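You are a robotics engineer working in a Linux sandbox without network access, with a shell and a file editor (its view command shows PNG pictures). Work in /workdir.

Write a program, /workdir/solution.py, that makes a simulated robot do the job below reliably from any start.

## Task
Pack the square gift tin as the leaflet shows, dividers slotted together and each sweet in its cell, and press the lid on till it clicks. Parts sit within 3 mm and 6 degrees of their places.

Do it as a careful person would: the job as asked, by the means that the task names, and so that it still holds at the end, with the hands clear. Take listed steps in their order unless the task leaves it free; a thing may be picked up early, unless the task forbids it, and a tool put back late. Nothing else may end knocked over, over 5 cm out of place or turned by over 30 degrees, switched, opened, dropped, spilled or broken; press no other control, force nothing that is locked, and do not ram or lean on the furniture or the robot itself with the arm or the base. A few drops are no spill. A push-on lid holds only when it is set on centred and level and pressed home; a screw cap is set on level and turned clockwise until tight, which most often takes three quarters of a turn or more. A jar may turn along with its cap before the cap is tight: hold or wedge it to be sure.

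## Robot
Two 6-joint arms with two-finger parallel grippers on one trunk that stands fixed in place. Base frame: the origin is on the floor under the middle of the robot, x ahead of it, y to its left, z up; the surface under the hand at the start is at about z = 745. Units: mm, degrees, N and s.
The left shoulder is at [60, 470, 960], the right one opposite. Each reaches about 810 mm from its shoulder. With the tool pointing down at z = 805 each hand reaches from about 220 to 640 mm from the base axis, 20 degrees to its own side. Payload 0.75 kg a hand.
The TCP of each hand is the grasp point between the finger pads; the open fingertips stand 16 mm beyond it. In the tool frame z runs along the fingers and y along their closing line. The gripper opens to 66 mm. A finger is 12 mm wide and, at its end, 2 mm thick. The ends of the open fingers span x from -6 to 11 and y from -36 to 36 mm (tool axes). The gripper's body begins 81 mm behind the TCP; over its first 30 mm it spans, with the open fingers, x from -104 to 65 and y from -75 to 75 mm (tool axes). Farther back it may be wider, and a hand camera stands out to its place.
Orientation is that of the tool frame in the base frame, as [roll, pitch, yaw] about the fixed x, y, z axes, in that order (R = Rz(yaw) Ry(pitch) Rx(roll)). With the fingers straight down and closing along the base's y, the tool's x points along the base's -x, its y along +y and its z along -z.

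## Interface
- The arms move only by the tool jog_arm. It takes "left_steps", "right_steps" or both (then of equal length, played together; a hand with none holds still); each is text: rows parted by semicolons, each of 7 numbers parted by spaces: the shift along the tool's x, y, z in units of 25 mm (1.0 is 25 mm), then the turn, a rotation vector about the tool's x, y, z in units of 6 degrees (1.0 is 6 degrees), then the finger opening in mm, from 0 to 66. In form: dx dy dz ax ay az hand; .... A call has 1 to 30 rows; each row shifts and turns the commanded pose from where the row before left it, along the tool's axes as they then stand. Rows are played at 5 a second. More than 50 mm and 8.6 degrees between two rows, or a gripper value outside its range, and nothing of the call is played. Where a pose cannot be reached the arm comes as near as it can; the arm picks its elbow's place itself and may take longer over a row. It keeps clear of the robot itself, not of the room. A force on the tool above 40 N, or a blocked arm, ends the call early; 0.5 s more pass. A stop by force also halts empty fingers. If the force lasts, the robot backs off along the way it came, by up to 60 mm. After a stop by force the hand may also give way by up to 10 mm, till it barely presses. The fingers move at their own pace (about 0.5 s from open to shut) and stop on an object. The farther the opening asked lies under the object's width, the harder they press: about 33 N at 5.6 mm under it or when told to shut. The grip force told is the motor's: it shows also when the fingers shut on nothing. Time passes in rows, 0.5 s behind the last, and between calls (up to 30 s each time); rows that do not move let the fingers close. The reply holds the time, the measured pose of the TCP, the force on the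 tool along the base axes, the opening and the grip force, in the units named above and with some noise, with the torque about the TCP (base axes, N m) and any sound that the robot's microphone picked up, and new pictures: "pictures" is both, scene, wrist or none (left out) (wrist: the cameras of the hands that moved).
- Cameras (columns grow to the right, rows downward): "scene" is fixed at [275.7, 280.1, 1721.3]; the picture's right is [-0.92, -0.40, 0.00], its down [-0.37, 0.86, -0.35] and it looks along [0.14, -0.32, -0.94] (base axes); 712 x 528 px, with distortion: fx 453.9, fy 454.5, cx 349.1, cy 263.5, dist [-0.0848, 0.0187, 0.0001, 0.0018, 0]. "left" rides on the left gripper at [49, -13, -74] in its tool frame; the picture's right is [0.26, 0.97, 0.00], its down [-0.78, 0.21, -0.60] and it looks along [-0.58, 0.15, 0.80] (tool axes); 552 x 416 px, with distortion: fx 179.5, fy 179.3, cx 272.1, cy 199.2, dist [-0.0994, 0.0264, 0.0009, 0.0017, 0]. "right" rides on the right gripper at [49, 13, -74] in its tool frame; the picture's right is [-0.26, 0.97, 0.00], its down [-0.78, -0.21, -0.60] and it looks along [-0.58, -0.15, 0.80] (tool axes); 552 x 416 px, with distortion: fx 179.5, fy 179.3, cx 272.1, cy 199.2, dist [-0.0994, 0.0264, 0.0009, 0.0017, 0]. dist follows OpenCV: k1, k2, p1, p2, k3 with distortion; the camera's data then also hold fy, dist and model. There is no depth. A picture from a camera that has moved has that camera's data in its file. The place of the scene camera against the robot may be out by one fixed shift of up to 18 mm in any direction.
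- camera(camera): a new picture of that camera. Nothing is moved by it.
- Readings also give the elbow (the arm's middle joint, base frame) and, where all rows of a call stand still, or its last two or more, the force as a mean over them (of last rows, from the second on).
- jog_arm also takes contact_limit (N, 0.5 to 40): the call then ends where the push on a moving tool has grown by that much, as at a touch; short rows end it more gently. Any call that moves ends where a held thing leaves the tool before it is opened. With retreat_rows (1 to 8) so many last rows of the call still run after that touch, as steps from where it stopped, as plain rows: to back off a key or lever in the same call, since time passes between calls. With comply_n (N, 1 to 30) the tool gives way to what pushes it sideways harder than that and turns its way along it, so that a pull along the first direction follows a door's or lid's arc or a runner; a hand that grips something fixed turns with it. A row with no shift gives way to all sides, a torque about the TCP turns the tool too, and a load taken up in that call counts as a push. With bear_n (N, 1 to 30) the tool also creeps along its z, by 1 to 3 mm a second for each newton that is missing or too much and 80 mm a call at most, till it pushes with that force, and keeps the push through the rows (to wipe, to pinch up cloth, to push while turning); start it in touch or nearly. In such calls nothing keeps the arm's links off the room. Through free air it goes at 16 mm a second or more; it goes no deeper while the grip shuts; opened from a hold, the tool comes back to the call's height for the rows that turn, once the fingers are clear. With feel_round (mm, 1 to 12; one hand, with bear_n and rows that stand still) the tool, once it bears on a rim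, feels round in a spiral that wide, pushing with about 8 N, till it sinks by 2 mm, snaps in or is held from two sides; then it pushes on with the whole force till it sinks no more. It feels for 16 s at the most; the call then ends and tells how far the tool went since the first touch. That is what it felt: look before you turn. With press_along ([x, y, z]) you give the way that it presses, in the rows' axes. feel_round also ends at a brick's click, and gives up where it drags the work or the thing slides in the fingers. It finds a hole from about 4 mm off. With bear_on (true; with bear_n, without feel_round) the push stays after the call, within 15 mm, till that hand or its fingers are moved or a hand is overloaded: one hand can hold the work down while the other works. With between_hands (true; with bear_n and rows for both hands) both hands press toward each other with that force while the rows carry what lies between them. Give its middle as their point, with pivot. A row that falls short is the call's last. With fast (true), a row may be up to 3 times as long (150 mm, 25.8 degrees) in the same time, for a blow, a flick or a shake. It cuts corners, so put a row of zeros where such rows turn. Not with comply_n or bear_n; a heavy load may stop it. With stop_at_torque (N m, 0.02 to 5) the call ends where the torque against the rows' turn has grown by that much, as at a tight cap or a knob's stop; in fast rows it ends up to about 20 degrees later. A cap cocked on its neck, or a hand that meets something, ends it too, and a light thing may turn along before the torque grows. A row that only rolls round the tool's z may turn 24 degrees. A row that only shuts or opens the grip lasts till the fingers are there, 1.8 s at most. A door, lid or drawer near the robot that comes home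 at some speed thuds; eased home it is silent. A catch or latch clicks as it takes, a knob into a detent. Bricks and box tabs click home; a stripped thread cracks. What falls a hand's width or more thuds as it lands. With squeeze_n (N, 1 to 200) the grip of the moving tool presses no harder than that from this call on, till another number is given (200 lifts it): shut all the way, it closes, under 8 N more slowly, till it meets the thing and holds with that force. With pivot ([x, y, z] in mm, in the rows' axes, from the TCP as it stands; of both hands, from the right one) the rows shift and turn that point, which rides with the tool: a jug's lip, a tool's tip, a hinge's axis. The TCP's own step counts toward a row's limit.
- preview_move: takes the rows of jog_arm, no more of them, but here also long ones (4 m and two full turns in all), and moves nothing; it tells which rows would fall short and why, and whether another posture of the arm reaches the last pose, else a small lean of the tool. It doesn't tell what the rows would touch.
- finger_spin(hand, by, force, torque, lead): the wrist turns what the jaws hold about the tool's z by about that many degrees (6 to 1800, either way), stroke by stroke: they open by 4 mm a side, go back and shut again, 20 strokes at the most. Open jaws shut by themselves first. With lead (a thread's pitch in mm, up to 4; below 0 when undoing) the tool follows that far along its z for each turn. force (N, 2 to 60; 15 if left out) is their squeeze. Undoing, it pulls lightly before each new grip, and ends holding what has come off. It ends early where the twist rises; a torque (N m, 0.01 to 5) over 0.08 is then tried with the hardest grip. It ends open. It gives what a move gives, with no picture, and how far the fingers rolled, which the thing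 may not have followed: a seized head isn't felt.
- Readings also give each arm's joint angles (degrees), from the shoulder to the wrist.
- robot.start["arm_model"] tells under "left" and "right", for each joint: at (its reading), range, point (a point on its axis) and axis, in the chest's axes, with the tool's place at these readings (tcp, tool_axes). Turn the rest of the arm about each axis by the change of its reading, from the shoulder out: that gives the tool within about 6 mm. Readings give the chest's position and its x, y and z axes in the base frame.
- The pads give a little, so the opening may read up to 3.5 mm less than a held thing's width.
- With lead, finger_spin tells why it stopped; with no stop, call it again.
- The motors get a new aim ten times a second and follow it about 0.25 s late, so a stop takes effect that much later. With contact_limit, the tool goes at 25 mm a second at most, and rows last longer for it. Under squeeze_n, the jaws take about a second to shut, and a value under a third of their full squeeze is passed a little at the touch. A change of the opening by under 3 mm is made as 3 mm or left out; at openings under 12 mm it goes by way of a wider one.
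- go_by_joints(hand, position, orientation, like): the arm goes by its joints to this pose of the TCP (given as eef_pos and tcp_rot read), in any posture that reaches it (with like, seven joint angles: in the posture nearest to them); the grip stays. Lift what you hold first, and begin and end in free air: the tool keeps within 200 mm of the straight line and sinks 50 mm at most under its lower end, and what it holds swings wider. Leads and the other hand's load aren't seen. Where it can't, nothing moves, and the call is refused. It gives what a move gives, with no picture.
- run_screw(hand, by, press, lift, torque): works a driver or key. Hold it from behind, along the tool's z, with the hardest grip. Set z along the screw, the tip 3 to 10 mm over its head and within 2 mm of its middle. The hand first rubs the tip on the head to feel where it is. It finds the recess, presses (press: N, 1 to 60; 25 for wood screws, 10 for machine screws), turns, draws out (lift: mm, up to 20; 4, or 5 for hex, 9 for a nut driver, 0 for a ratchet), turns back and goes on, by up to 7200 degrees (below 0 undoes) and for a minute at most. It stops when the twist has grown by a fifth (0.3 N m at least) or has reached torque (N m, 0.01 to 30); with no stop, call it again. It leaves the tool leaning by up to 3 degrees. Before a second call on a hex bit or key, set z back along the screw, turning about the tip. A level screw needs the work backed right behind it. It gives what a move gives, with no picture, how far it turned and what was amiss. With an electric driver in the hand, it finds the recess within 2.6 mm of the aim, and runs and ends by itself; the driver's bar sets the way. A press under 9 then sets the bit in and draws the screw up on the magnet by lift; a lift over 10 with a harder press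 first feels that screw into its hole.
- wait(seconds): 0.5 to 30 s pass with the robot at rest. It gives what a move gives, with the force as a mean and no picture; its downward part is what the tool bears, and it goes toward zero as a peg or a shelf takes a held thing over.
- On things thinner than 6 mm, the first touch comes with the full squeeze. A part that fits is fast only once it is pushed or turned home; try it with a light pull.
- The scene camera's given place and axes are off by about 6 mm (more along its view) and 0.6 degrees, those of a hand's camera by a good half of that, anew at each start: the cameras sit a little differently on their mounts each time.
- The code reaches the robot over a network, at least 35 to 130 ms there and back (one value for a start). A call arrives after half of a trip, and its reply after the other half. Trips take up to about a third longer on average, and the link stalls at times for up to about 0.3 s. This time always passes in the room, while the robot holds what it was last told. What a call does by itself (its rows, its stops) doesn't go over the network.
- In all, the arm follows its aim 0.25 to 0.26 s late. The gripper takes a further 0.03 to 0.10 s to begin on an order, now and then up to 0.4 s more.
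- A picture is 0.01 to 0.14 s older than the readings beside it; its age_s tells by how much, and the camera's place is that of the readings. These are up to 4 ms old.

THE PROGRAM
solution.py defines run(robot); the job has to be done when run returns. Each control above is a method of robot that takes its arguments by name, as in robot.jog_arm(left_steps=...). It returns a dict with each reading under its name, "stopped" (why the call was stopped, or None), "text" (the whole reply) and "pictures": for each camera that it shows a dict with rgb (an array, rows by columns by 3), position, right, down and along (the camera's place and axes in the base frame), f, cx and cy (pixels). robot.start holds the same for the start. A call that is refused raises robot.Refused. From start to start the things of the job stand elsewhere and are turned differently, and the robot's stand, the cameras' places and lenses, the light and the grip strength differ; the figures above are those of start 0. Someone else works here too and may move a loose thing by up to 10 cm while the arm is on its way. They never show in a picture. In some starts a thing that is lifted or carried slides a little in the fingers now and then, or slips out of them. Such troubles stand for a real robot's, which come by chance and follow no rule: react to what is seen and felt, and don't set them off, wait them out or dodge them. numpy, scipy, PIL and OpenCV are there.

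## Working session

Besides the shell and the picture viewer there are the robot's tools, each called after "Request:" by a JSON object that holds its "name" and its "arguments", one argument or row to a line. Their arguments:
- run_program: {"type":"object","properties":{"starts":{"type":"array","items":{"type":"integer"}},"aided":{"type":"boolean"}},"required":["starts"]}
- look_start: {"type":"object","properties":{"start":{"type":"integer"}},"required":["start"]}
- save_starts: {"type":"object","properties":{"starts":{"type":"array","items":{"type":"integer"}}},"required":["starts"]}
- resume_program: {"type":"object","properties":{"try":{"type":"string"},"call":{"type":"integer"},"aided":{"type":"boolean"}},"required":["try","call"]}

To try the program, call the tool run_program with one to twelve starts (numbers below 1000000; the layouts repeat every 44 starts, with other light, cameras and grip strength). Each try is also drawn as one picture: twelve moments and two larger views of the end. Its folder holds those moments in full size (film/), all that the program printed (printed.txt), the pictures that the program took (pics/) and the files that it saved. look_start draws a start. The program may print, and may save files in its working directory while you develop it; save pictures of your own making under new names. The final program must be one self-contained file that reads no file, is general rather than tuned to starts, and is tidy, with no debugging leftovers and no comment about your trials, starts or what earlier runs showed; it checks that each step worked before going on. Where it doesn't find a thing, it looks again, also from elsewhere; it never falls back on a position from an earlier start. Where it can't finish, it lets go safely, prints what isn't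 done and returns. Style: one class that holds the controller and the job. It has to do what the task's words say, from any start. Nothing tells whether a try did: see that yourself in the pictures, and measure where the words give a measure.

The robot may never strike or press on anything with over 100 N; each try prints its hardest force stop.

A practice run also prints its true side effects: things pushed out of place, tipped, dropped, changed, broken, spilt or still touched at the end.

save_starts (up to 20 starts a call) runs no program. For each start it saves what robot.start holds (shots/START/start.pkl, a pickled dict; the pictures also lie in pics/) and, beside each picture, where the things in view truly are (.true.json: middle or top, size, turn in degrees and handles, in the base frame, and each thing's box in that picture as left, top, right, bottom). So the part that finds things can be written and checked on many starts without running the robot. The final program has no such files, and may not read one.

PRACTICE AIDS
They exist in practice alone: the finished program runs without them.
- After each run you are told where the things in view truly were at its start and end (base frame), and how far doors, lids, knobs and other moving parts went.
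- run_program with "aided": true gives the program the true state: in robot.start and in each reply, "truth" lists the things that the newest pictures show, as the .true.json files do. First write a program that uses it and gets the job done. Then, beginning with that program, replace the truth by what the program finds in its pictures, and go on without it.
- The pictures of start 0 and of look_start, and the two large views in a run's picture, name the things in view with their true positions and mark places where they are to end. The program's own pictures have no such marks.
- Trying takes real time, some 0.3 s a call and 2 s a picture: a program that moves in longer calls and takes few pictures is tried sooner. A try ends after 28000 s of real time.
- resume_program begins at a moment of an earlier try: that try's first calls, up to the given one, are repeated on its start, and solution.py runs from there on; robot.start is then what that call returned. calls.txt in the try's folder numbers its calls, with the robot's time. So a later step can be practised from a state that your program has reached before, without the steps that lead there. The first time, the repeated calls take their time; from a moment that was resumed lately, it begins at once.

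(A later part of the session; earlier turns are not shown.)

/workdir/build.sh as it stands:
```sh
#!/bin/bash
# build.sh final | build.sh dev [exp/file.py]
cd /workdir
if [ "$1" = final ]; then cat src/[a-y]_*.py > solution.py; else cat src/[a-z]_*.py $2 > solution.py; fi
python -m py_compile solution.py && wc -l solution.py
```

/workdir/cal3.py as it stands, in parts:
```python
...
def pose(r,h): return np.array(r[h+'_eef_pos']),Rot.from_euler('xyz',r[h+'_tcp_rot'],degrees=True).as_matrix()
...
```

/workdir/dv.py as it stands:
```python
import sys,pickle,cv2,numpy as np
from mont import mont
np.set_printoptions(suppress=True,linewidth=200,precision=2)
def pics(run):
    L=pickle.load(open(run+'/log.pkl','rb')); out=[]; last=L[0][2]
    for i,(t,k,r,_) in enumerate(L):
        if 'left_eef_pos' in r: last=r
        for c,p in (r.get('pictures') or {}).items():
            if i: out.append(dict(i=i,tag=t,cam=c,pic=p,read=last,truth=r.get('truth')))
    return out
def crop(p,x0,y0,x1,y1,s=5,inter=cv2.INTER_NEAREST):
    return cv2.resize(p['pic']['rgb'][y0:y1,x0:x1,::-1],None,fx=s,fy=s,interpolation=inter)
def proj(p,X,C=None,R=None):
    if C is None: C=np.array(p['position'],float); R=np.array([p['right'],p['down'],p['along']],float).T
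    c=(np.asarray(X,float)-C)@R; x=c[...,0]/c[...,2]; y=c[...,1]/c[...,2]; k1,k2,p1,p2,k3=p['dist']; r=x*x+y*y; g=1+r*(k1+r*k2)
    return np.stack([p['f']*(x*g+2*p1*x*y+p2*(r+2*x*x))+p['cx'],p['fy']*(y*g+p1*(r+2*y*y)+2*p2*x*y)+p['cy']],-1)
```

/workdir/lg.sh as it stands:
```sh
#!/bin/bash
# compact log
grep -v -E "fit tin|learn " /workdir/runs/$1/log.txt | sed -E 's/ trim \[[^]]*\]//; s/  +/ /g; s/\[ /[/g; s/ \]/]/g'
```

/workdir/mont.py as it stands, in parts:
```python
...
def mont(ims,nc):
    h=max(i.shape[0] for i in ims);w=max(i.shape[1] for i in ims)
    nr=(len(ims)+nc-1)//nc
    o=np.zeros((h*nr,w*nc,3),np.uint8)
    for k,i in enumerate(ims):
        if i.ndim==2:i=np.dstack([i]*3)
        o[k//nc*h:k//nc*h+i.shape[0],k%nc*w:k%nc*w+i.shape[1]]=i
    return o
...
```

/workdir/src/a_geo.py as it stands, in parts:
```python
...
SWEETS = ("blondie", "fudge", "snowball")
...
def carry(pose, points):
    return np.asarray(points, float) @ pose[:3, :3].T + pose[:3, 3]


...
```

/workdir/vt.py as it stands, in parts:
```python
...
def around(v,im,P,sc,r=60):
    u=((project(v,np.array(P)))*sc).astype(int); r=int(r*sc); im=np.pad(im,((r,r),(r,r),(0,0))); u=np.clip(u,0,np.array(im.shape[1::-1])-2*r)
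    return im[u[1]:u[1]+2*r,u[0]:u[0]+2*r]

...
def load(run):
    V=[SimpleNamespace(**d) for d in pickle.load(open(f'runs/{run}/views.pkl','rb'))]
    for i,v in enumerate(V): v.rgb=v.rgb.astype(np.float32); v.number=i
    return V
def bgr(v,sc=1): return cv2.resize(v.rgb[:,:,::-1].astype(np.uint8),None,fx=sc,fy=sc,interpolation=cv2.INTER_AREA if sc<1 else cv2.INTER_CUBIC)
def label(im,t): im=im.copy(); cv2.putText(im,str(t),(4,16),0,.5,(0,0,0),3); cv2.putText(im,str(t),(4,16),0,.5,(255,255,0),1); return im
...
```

View /workdir/runs/022_start17/film.png

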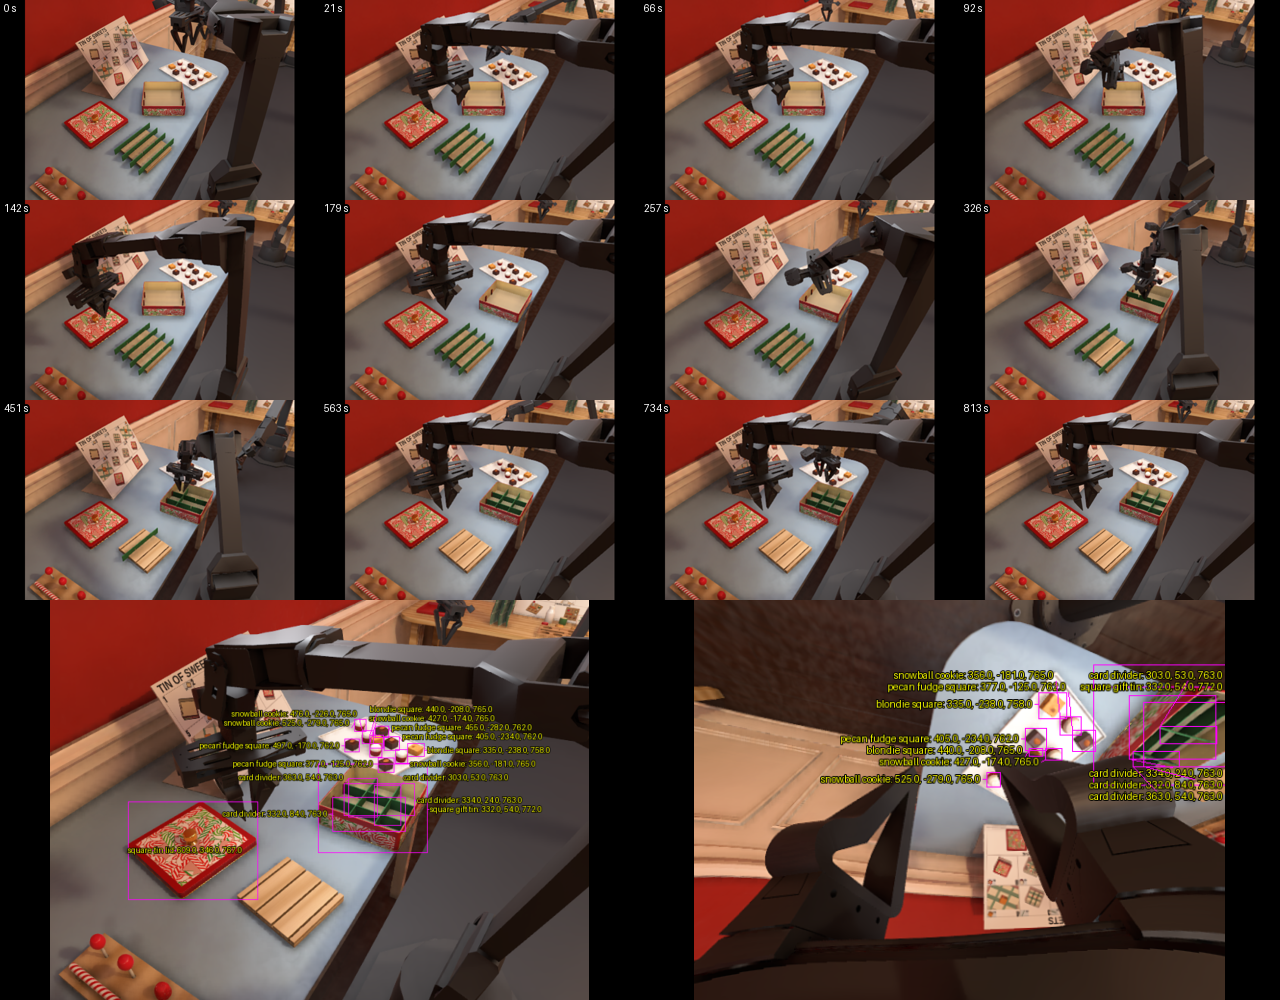

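```bash
cd /workdir && for r in 016_start0 020_start2 022_start21 023_start45 024_start52 025_start48 025_start61 025_start72; do echo == $r; ./lg.sh $r | grep -B3 -A0 "jog_arm {'stopped" | cut -c1-150; ./lg.sh $r | grep -A60 "jog_arm {'stopped" | grep -m1 PICK; done; cat vt.py
```

```text
== 016_start0
 #682 move r [318.4 -8. 798.4] miss [-1.1 0.9 0.1] F [2.9, 2.8, -0.1] gap 32.8
 fit snowball [152] at [318.5 -7.9 787.] -11.4 d [0.2 -0.1 -0.1 -0.1 -0.3 0.] n 19 1.00
 follow snowball in tin [61.06 -0.66 41.78] [-0.01 -0.2 -179.85] tip [-1.31 0.51 11.51]
 #684 jog_arm {'stopped in row 5 (right hand)': 'the held thing left the tool; the commanded pose is now the measured one'} stopped in row 5 (right ha
== 020_start2
 #461 move r [534.1 -138.6 760.6] miss [0.3 -1. 0.4] F [1.9, 0.9, -1.0] gap 47.7
 #462 move r [534.1 -138.6 760.6] miss [0.3 -0.3 0.3] F [0.2, -0.3, -0.7] gap 47.7
 #463 fingers r (0,) {} 31.9 3.3
 #464 jog_arm {'stopped in row 7 (right hand)': 'the held thing left the tool; the commanded pose is now the measured one'} stopped in row 7 (right ha
 PICK right snowball [530. -135.] [60. 0.] cost 15.1 lean 24 roll 0 4 yaw 30 turn -45
== 022_start21
 #876 move l [442.9 103.3 761.6] miss [-0.4 1.3 -0.3] F [-2.7, 3.2, -0.1] gap 34.6
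 #877 move l [442.9 103.3 761.6] miss [-0.4 -0.1 0.1] F [-0.6, 1.2, -1.4] gap 34.6
 #878 fingers l (0,) {} 28.8 4.1
 #879 jog_arm {'stopped in row 7 (left hand)': 'the held thing left the tool; the commanded pose is now the measured one'} stopped in row 7 (left hand
--
 #971 fingers l (0,) {} 26.6 33.2
 #972 fingers r (0,) {} 0.0 25.2
 #973 move r [260. -163.7 899.6] miss [1.4 1.4 -0.5] F [2.0, 2.1, 0.8] gap 0.0
 #975 jog_arm {'stopped in row 6 (left hand)': 'the held thing left the tool; the commanded pose is now the measured one'} stopped in row 6 (left hand
 PICK left fudge [444. 104.] [60. 60.] cost 8.5 lean 0 roll 3 6 yaw -92 turn 0 notch 0.00
== 023_start45
 fit fudge [122] at [505.8 -354.4 746.7] -164.2 d [-0.3 -0.2 -0.5 -0. 0. -0.1] n 65 0.72
 #364 move r [505.7 -354.5 759.7] miss [-0.1 0.3 0.1] F [2.1, 1.4, -0.3] gap 45.4
 #365 fingers r (0,) {} 28.5 3.7
 #366 jog_arm {'stopped in row 7 (right hand)': 'the held thing left the tool; the commanded pose is now the measured one'} stopped in row 7 (right ha
== 024_start52
 fit fudge [134] at [518.6 -297.9 747.5] -14.8 d [0.2 -0.4 0. 0. 0. 0.1] n 70 0.78
 #421 move r [518.6 -297.8 760.5] miss [-0.4 -0.4 0.8] F [1.9, -0.3, -1.0] gap 45.6
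 #422 fingers r (0,) {} 28.6 2.7
 #423 jog_arm {'stopped in row 6 (right hand)': 'the held thing left the tool; the commanded pose is now the measured one'} stopped in row 6 (right ha
 PICK right fudge [517. -300.] [60. 60.] cost 4.4 lean 0 roll 0 6 yaw -14 turn 0 notch 0.00
== 025_start48
 #336 move r [420.9 -240.7 757.4] miss [-0. -1.2 -0.4] F [-0.4, -1.8, -0.7] gap 47.5
 #337 move r [420.9 -240.7 757.4] miss [0.3 0.5 -0.2] F [0.6, -0.5, -1.1] gap 47.5
 #338 fingers r (0,) {} 31.5 3.7
 #339 jog_arm {'stopped in row 9 (right hand)': 'the held thing left the tool; the commanded pose is now the measured one'} stopped in row 9 (right ha
--
 #755 fingers l (0,) {} 26.6 28.6
 #756 fingers r (0,) {} 0.0 21.7
 #757 move r [268.3 -137.7 863.3] miss [-1.8 -1. 0.2] F [-0.4, 0.4, 0.3] gap 0.0
 #759 jog_arm {'stopped in row 6 (left hand)': 'the held thing left the tool; the commanded pose is now the measured one'} stopped in row 6 (left hand
 PICK right blondie [411. -235.] [0. 0.] cost 7.6 lean 20 roll 0 0 yaw -10 turn -180 notch 0.00
== 025_start61
 fit blondie [106] at [331.7 -238.6 747.6] 76.3 d [0.5 0. -0.4 -0. -0.1 -0.] n 73 1.00
 #312 move r [331.7 -238.6 757.1] miss [-0.2 0.4 0.7] F [-0.6, -0.3, -0.9] gap 47.5
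 #313 fingers r (0,) {} 31.5 3.8
 #314 jog_arm {'stopped in row 6 (right hand)': 'the held thing left the tool; the commanded pose is now the measured one'} stopped in row 6 (right ha
 PICK right blondie [329. -239.] [0. 0.] cost 2.5 lean 8 roll 0 0 yaw 74 turn 90 notch 0.00
== 025_start72
 #412 move r [548.4 -179.4 760.3] miss [-0.8 0.6 0.1] F [-1.7, -1.5, -0.9] gap 45.4
 #413 move r [548.4 -179.4 760.3] miss [-0.8 0.5 0.5] F [2.3, 2.7, -0.7] gap 45.4
 #414 fingers r (0,) {} 28.4 5.0
 #415 jog_arm {'stopped in row 9 (right hand)': 'the held thing left the tool; the commanded pose is now the measured one'} stopped in row 9 (right ha
from dv import *
import json,time
exec(open('src/a_geo.py').read()+open('src/b_vis.py').read())
NM={'gift':'tin','lid':'lid','divider':'card','fudge':'fudge','snow':'snowball','blond':'blondie'}
def truths(things):
    out={}
    for t in things:
        k=[v for a,v in NM.items() if a in t['name']]
        if k: out.setdefault(k[0],[]).append(shift(*t['centre'][:2],t['foot_top_z'][0])@turn('z',t['yaw']))
    return out
def truth(s): return truths(json.load(open(f'shots/{s}/pics/000_scene.true.json'))['things'])
def calviews(s,tags):
    CAL=pickle.load(open('cal5.pkl','rb')); out=[]
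    for e in pics(f'runs/006_start{s}'):
        if e['tag'] in tags:
            h=e['cam']; v=make_view(e['pic']); c=CAL[s,h]; M=np.eye(4); M[:3,3],M[:3,:3]=c['m']; sg=-1 if h=='left' else 1
            q=joints_for(h,v.pose@inverse(M))+c['x'][:6]*[sg,1,1,sg,1,sg]; M[:3,3],M[:3,:3]=c['true']; v.tool=tool_pose(h,q); v.raw=v.pose; v.pose=v.tool@M
            v.gap=e['read'][h+'_finger_gap']; v.hands=gripper(v.tool,v.gap); v.side=h; out.append(v)
    return out
def draw(v,items,sc=2,mask=False,solids=()):
    im=cv2.resize(v.rgb[:,:,::-1].astype(np.uint8),None,fx=sc,fy=sc,interpolation=cv2.INTER_CUBIC)
    if mask:
        h,w=v.rgb.shape[:2]; g=np.stack(np.meshgrid(np.arange(w),np.arange(h)),-1).reshape(-1,1,2).astype(float)
        K=np.array([[v.focal[0],0,v.centre[0]],[0,v.focal[1],v.centre[1]],[0,0,1]]); u=cv2.undistortPoints(g,K,np.array(v.dist))[:,0]
        m=blocked(v.pose[:3,3],carry(v.pose,np.c_[u,np.ones(len(u))]*300),v.hands).reshape(h,w).astype(np.uint8)
        cv2.drawContours(im,cv2.findContours(cv2.resize(m,None,fx=sc,fy=sc),cv2.RETR_LIST,cv2.CHAIN_APPROX_NONE)[0],-1,(0,255,0),1)
    for it in items:
        k,p=it[:2]; col=it[2] if len(it)>2 else (255,255,0)
        for e in EDGES[k](carry(inverse(p),v.pose[:3,3])):
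            X=carry(p,e[1]); X=X[~blocked(v.pose[:3,3],X,[*v.hands,*solids] if k!='finger' else [])]
            for u in project(v,X):
                if abs(u).max()<2000: cv2.circle(im,tuple(np.round(((u+.5)*sc-.5)*16).astype(int).tolist()),14,col,-1,cv2.LINE_AA,4)
    return im
def around(v,im,P,sc,r=60):
    u=((project(v,np.array(P)))*sc).astype(int); r=int(r*sc); im=np.pad(im,((r,r),(r,r),(0,0))); u=np.clip(u,0,np.array(im.shape[1::-1])-2*r)
    return im[u[1]:u[1]+2*r,u[0]:u[0]+2*r]

def rect(v,pose,xr,yr,res=4,grid=10):
    xs=np.arange(xr[0],xr[1],1/res);ys=np.arange(yr[1],yr[0],-1/res)
    G=np.stack(np.meshgrid(xs,ys,[0]),-1)[:,:,0]
    im=cv2.remap(v.rgb,project(v,carry(pose,G)).astype(np.float32),None,cv2.INTER_CUBIC).clip(0,255).astype(np.uint8)[:,:,::-1].copy()
    if grid:
        for x in range(-300,300,grid):
            for y in range(-300,300,grid):
                cv2.circle(im,(int(round((x-xr[0])*res)),int(round((yr[1]-y)*res))),2 if x==0 or y==0 else 1,(255,255,0),-1)
    return im

def load(run):
    V=[SimpleNamespace(**d) for d in pickle.load(open(f'runs/{run}/views.pkl','rb'))]
    for i,v in enumerate(V): v.rgb=v.rgb.astype(np.float32); v.number=i
    return V
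def bgr(v,sc=1): return cv2.resize(v.rgb[:,:,::-1].astype(np.uint8),None,fx=sc,fy=sc,interpolation=cv2.INTER_AREA if sc<1 else cv2.INTER_CUBIC)
def label(im,t): im=im.copy(); cv2.putText(im,str(t),(4,16),0,.5,(0,0,0),3); cv2.putText(im,str(t),(4,16),0,.5,(255,255,0),1); return im
S8=[1, 6, 11, 15, 18, 19, 20, 26, 2, 13, 27, 30]
def shown(v,sc=1,mask=False,guess=False,kinds=None):
    it=[(k,v.pose@g,(255,0,255)) for k,p,g in v.fits if guess and (not kinds or k in kinds)]+[(k,v.pose@p) for k,p,g in v.fits if not kinds or k in kinds]
    return label(draw(v,it,sc,mask),'%d #%d %s'%(v.number,v.call,v.tag))
```

```bash
cd /workdir && cat zv.py; cat > /tmp/tb.py <<'E'
from vt import *
V=load('022_start17')
print([t for t in V[110].truth if 'blond' in t['name']])
ims=[]
for i in (101,102,105,108,109,110,111,112):
    v=V[i]; ims.append(label(around(v,bgr(v,4),(438,-209,765),4,40),i))
cv2.imwrite('v/a.png',mont(ims,4))
E
PYTHONPATH=.:$PYTHONPATH python /tmp/tb.py
```

```text
from vt import *
# zv.py run ncols scale radius idx...   zoom round the last fitted thing
V=load(sys.argv[1]); sc=float(sys.argv[3]); raw=sc<0; sc=abs(sc); r=int(sys.argv[4]); out=[]
for i in sys.argv[5:]:
    v=V[int(i)]; k,p,g=v.fits[-1]; P=carry(v.pose@p,(0,0,SIZE[k][2]/2))
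    im=bgr(v,sc) if raw else draw(v,[(k,v.pose@p)],sc)
    out.append(label(around(v,im,P,sc,r),'%s #%d %s'%(i,v.call,v.tag.split('/')[-2])))
cv2.imwrite('v/a.png',mont(out,int(sys.argv[2])))
[{'name': 'blondie square', 'centre': [335.0, -238.0, 758.0], 'size': [32.0, 32.0, 18.0], 'yaw': -103.0, 'tilt': 0, 'foot_top_z': [749.0, 767.0]}, {'name': 'blondie square', 'centre': [440.0, -208.0, 765.0], 'size': [32.0, 32.0, 18.0], 'yaw': -120.0, 'tilt': 90, 'foot_top_z': [749.0, 781.0]}]
```

View /workdir/v/a.png

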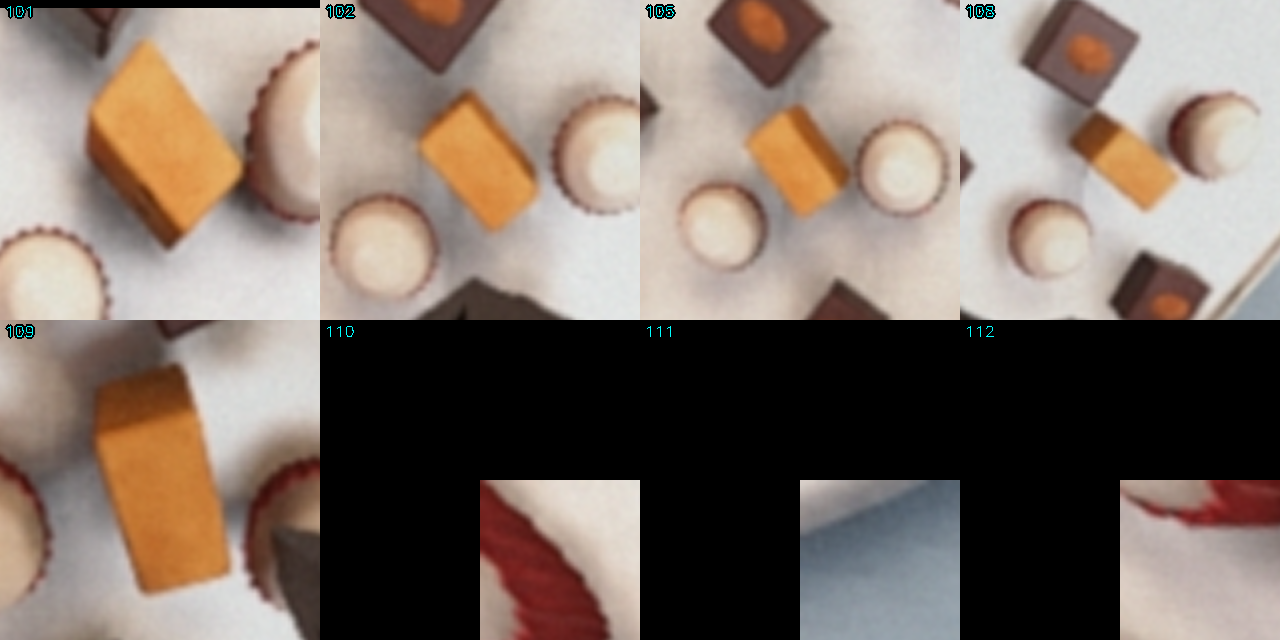

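```bash
cd /workdir && cat > /tmp/tb.py <<'E'
from vt import *
ims=[]
for run in ('025_start60','025_start61','025_start62','025_start63'):
  V=load(run); n={}
  for v in V:
    if 'confirm' in v.tag and v.fits and v.fits[-1][0] in SWEETS:
        k,p,g=v.fits[-1]
        if n.get(k,0)<(2 if k=='blondie' else 1):
            n[k]=n.get(k,0)+1; ims.append(label(around(v,bgr(v,3),carry(v.pose@p,(0,0,12)),3,45),v.number))
cv2.imwrite('v/a.png',mont(ims,4))
E
PYTHONPATH=.:$PYTHONPATH python /tmp/tb.py
```

```text
(no output)
```

View /workdir/v/a.png

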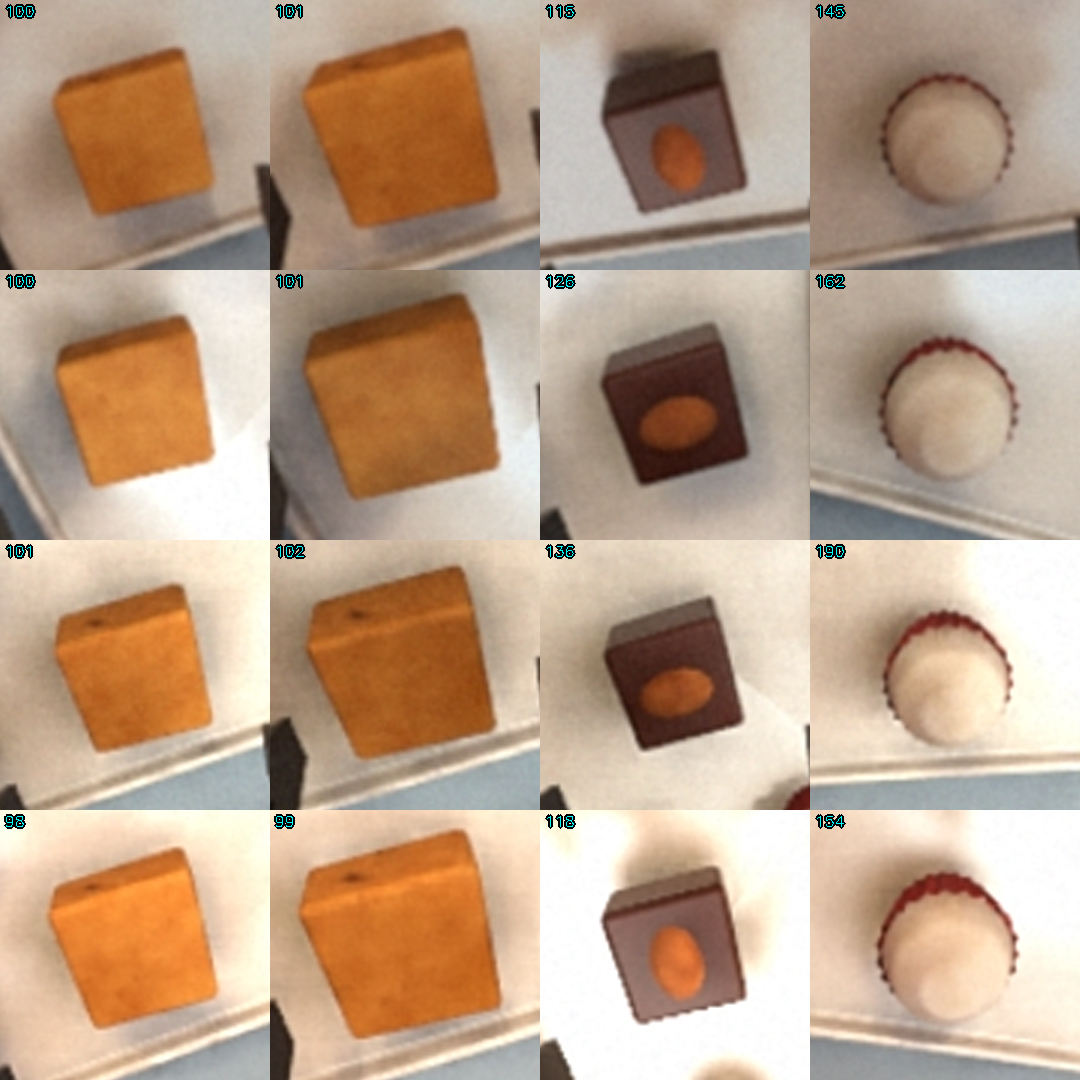

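```bash
cd /workdir && ./build.sh dev
```

```text
1729 solution.py
```

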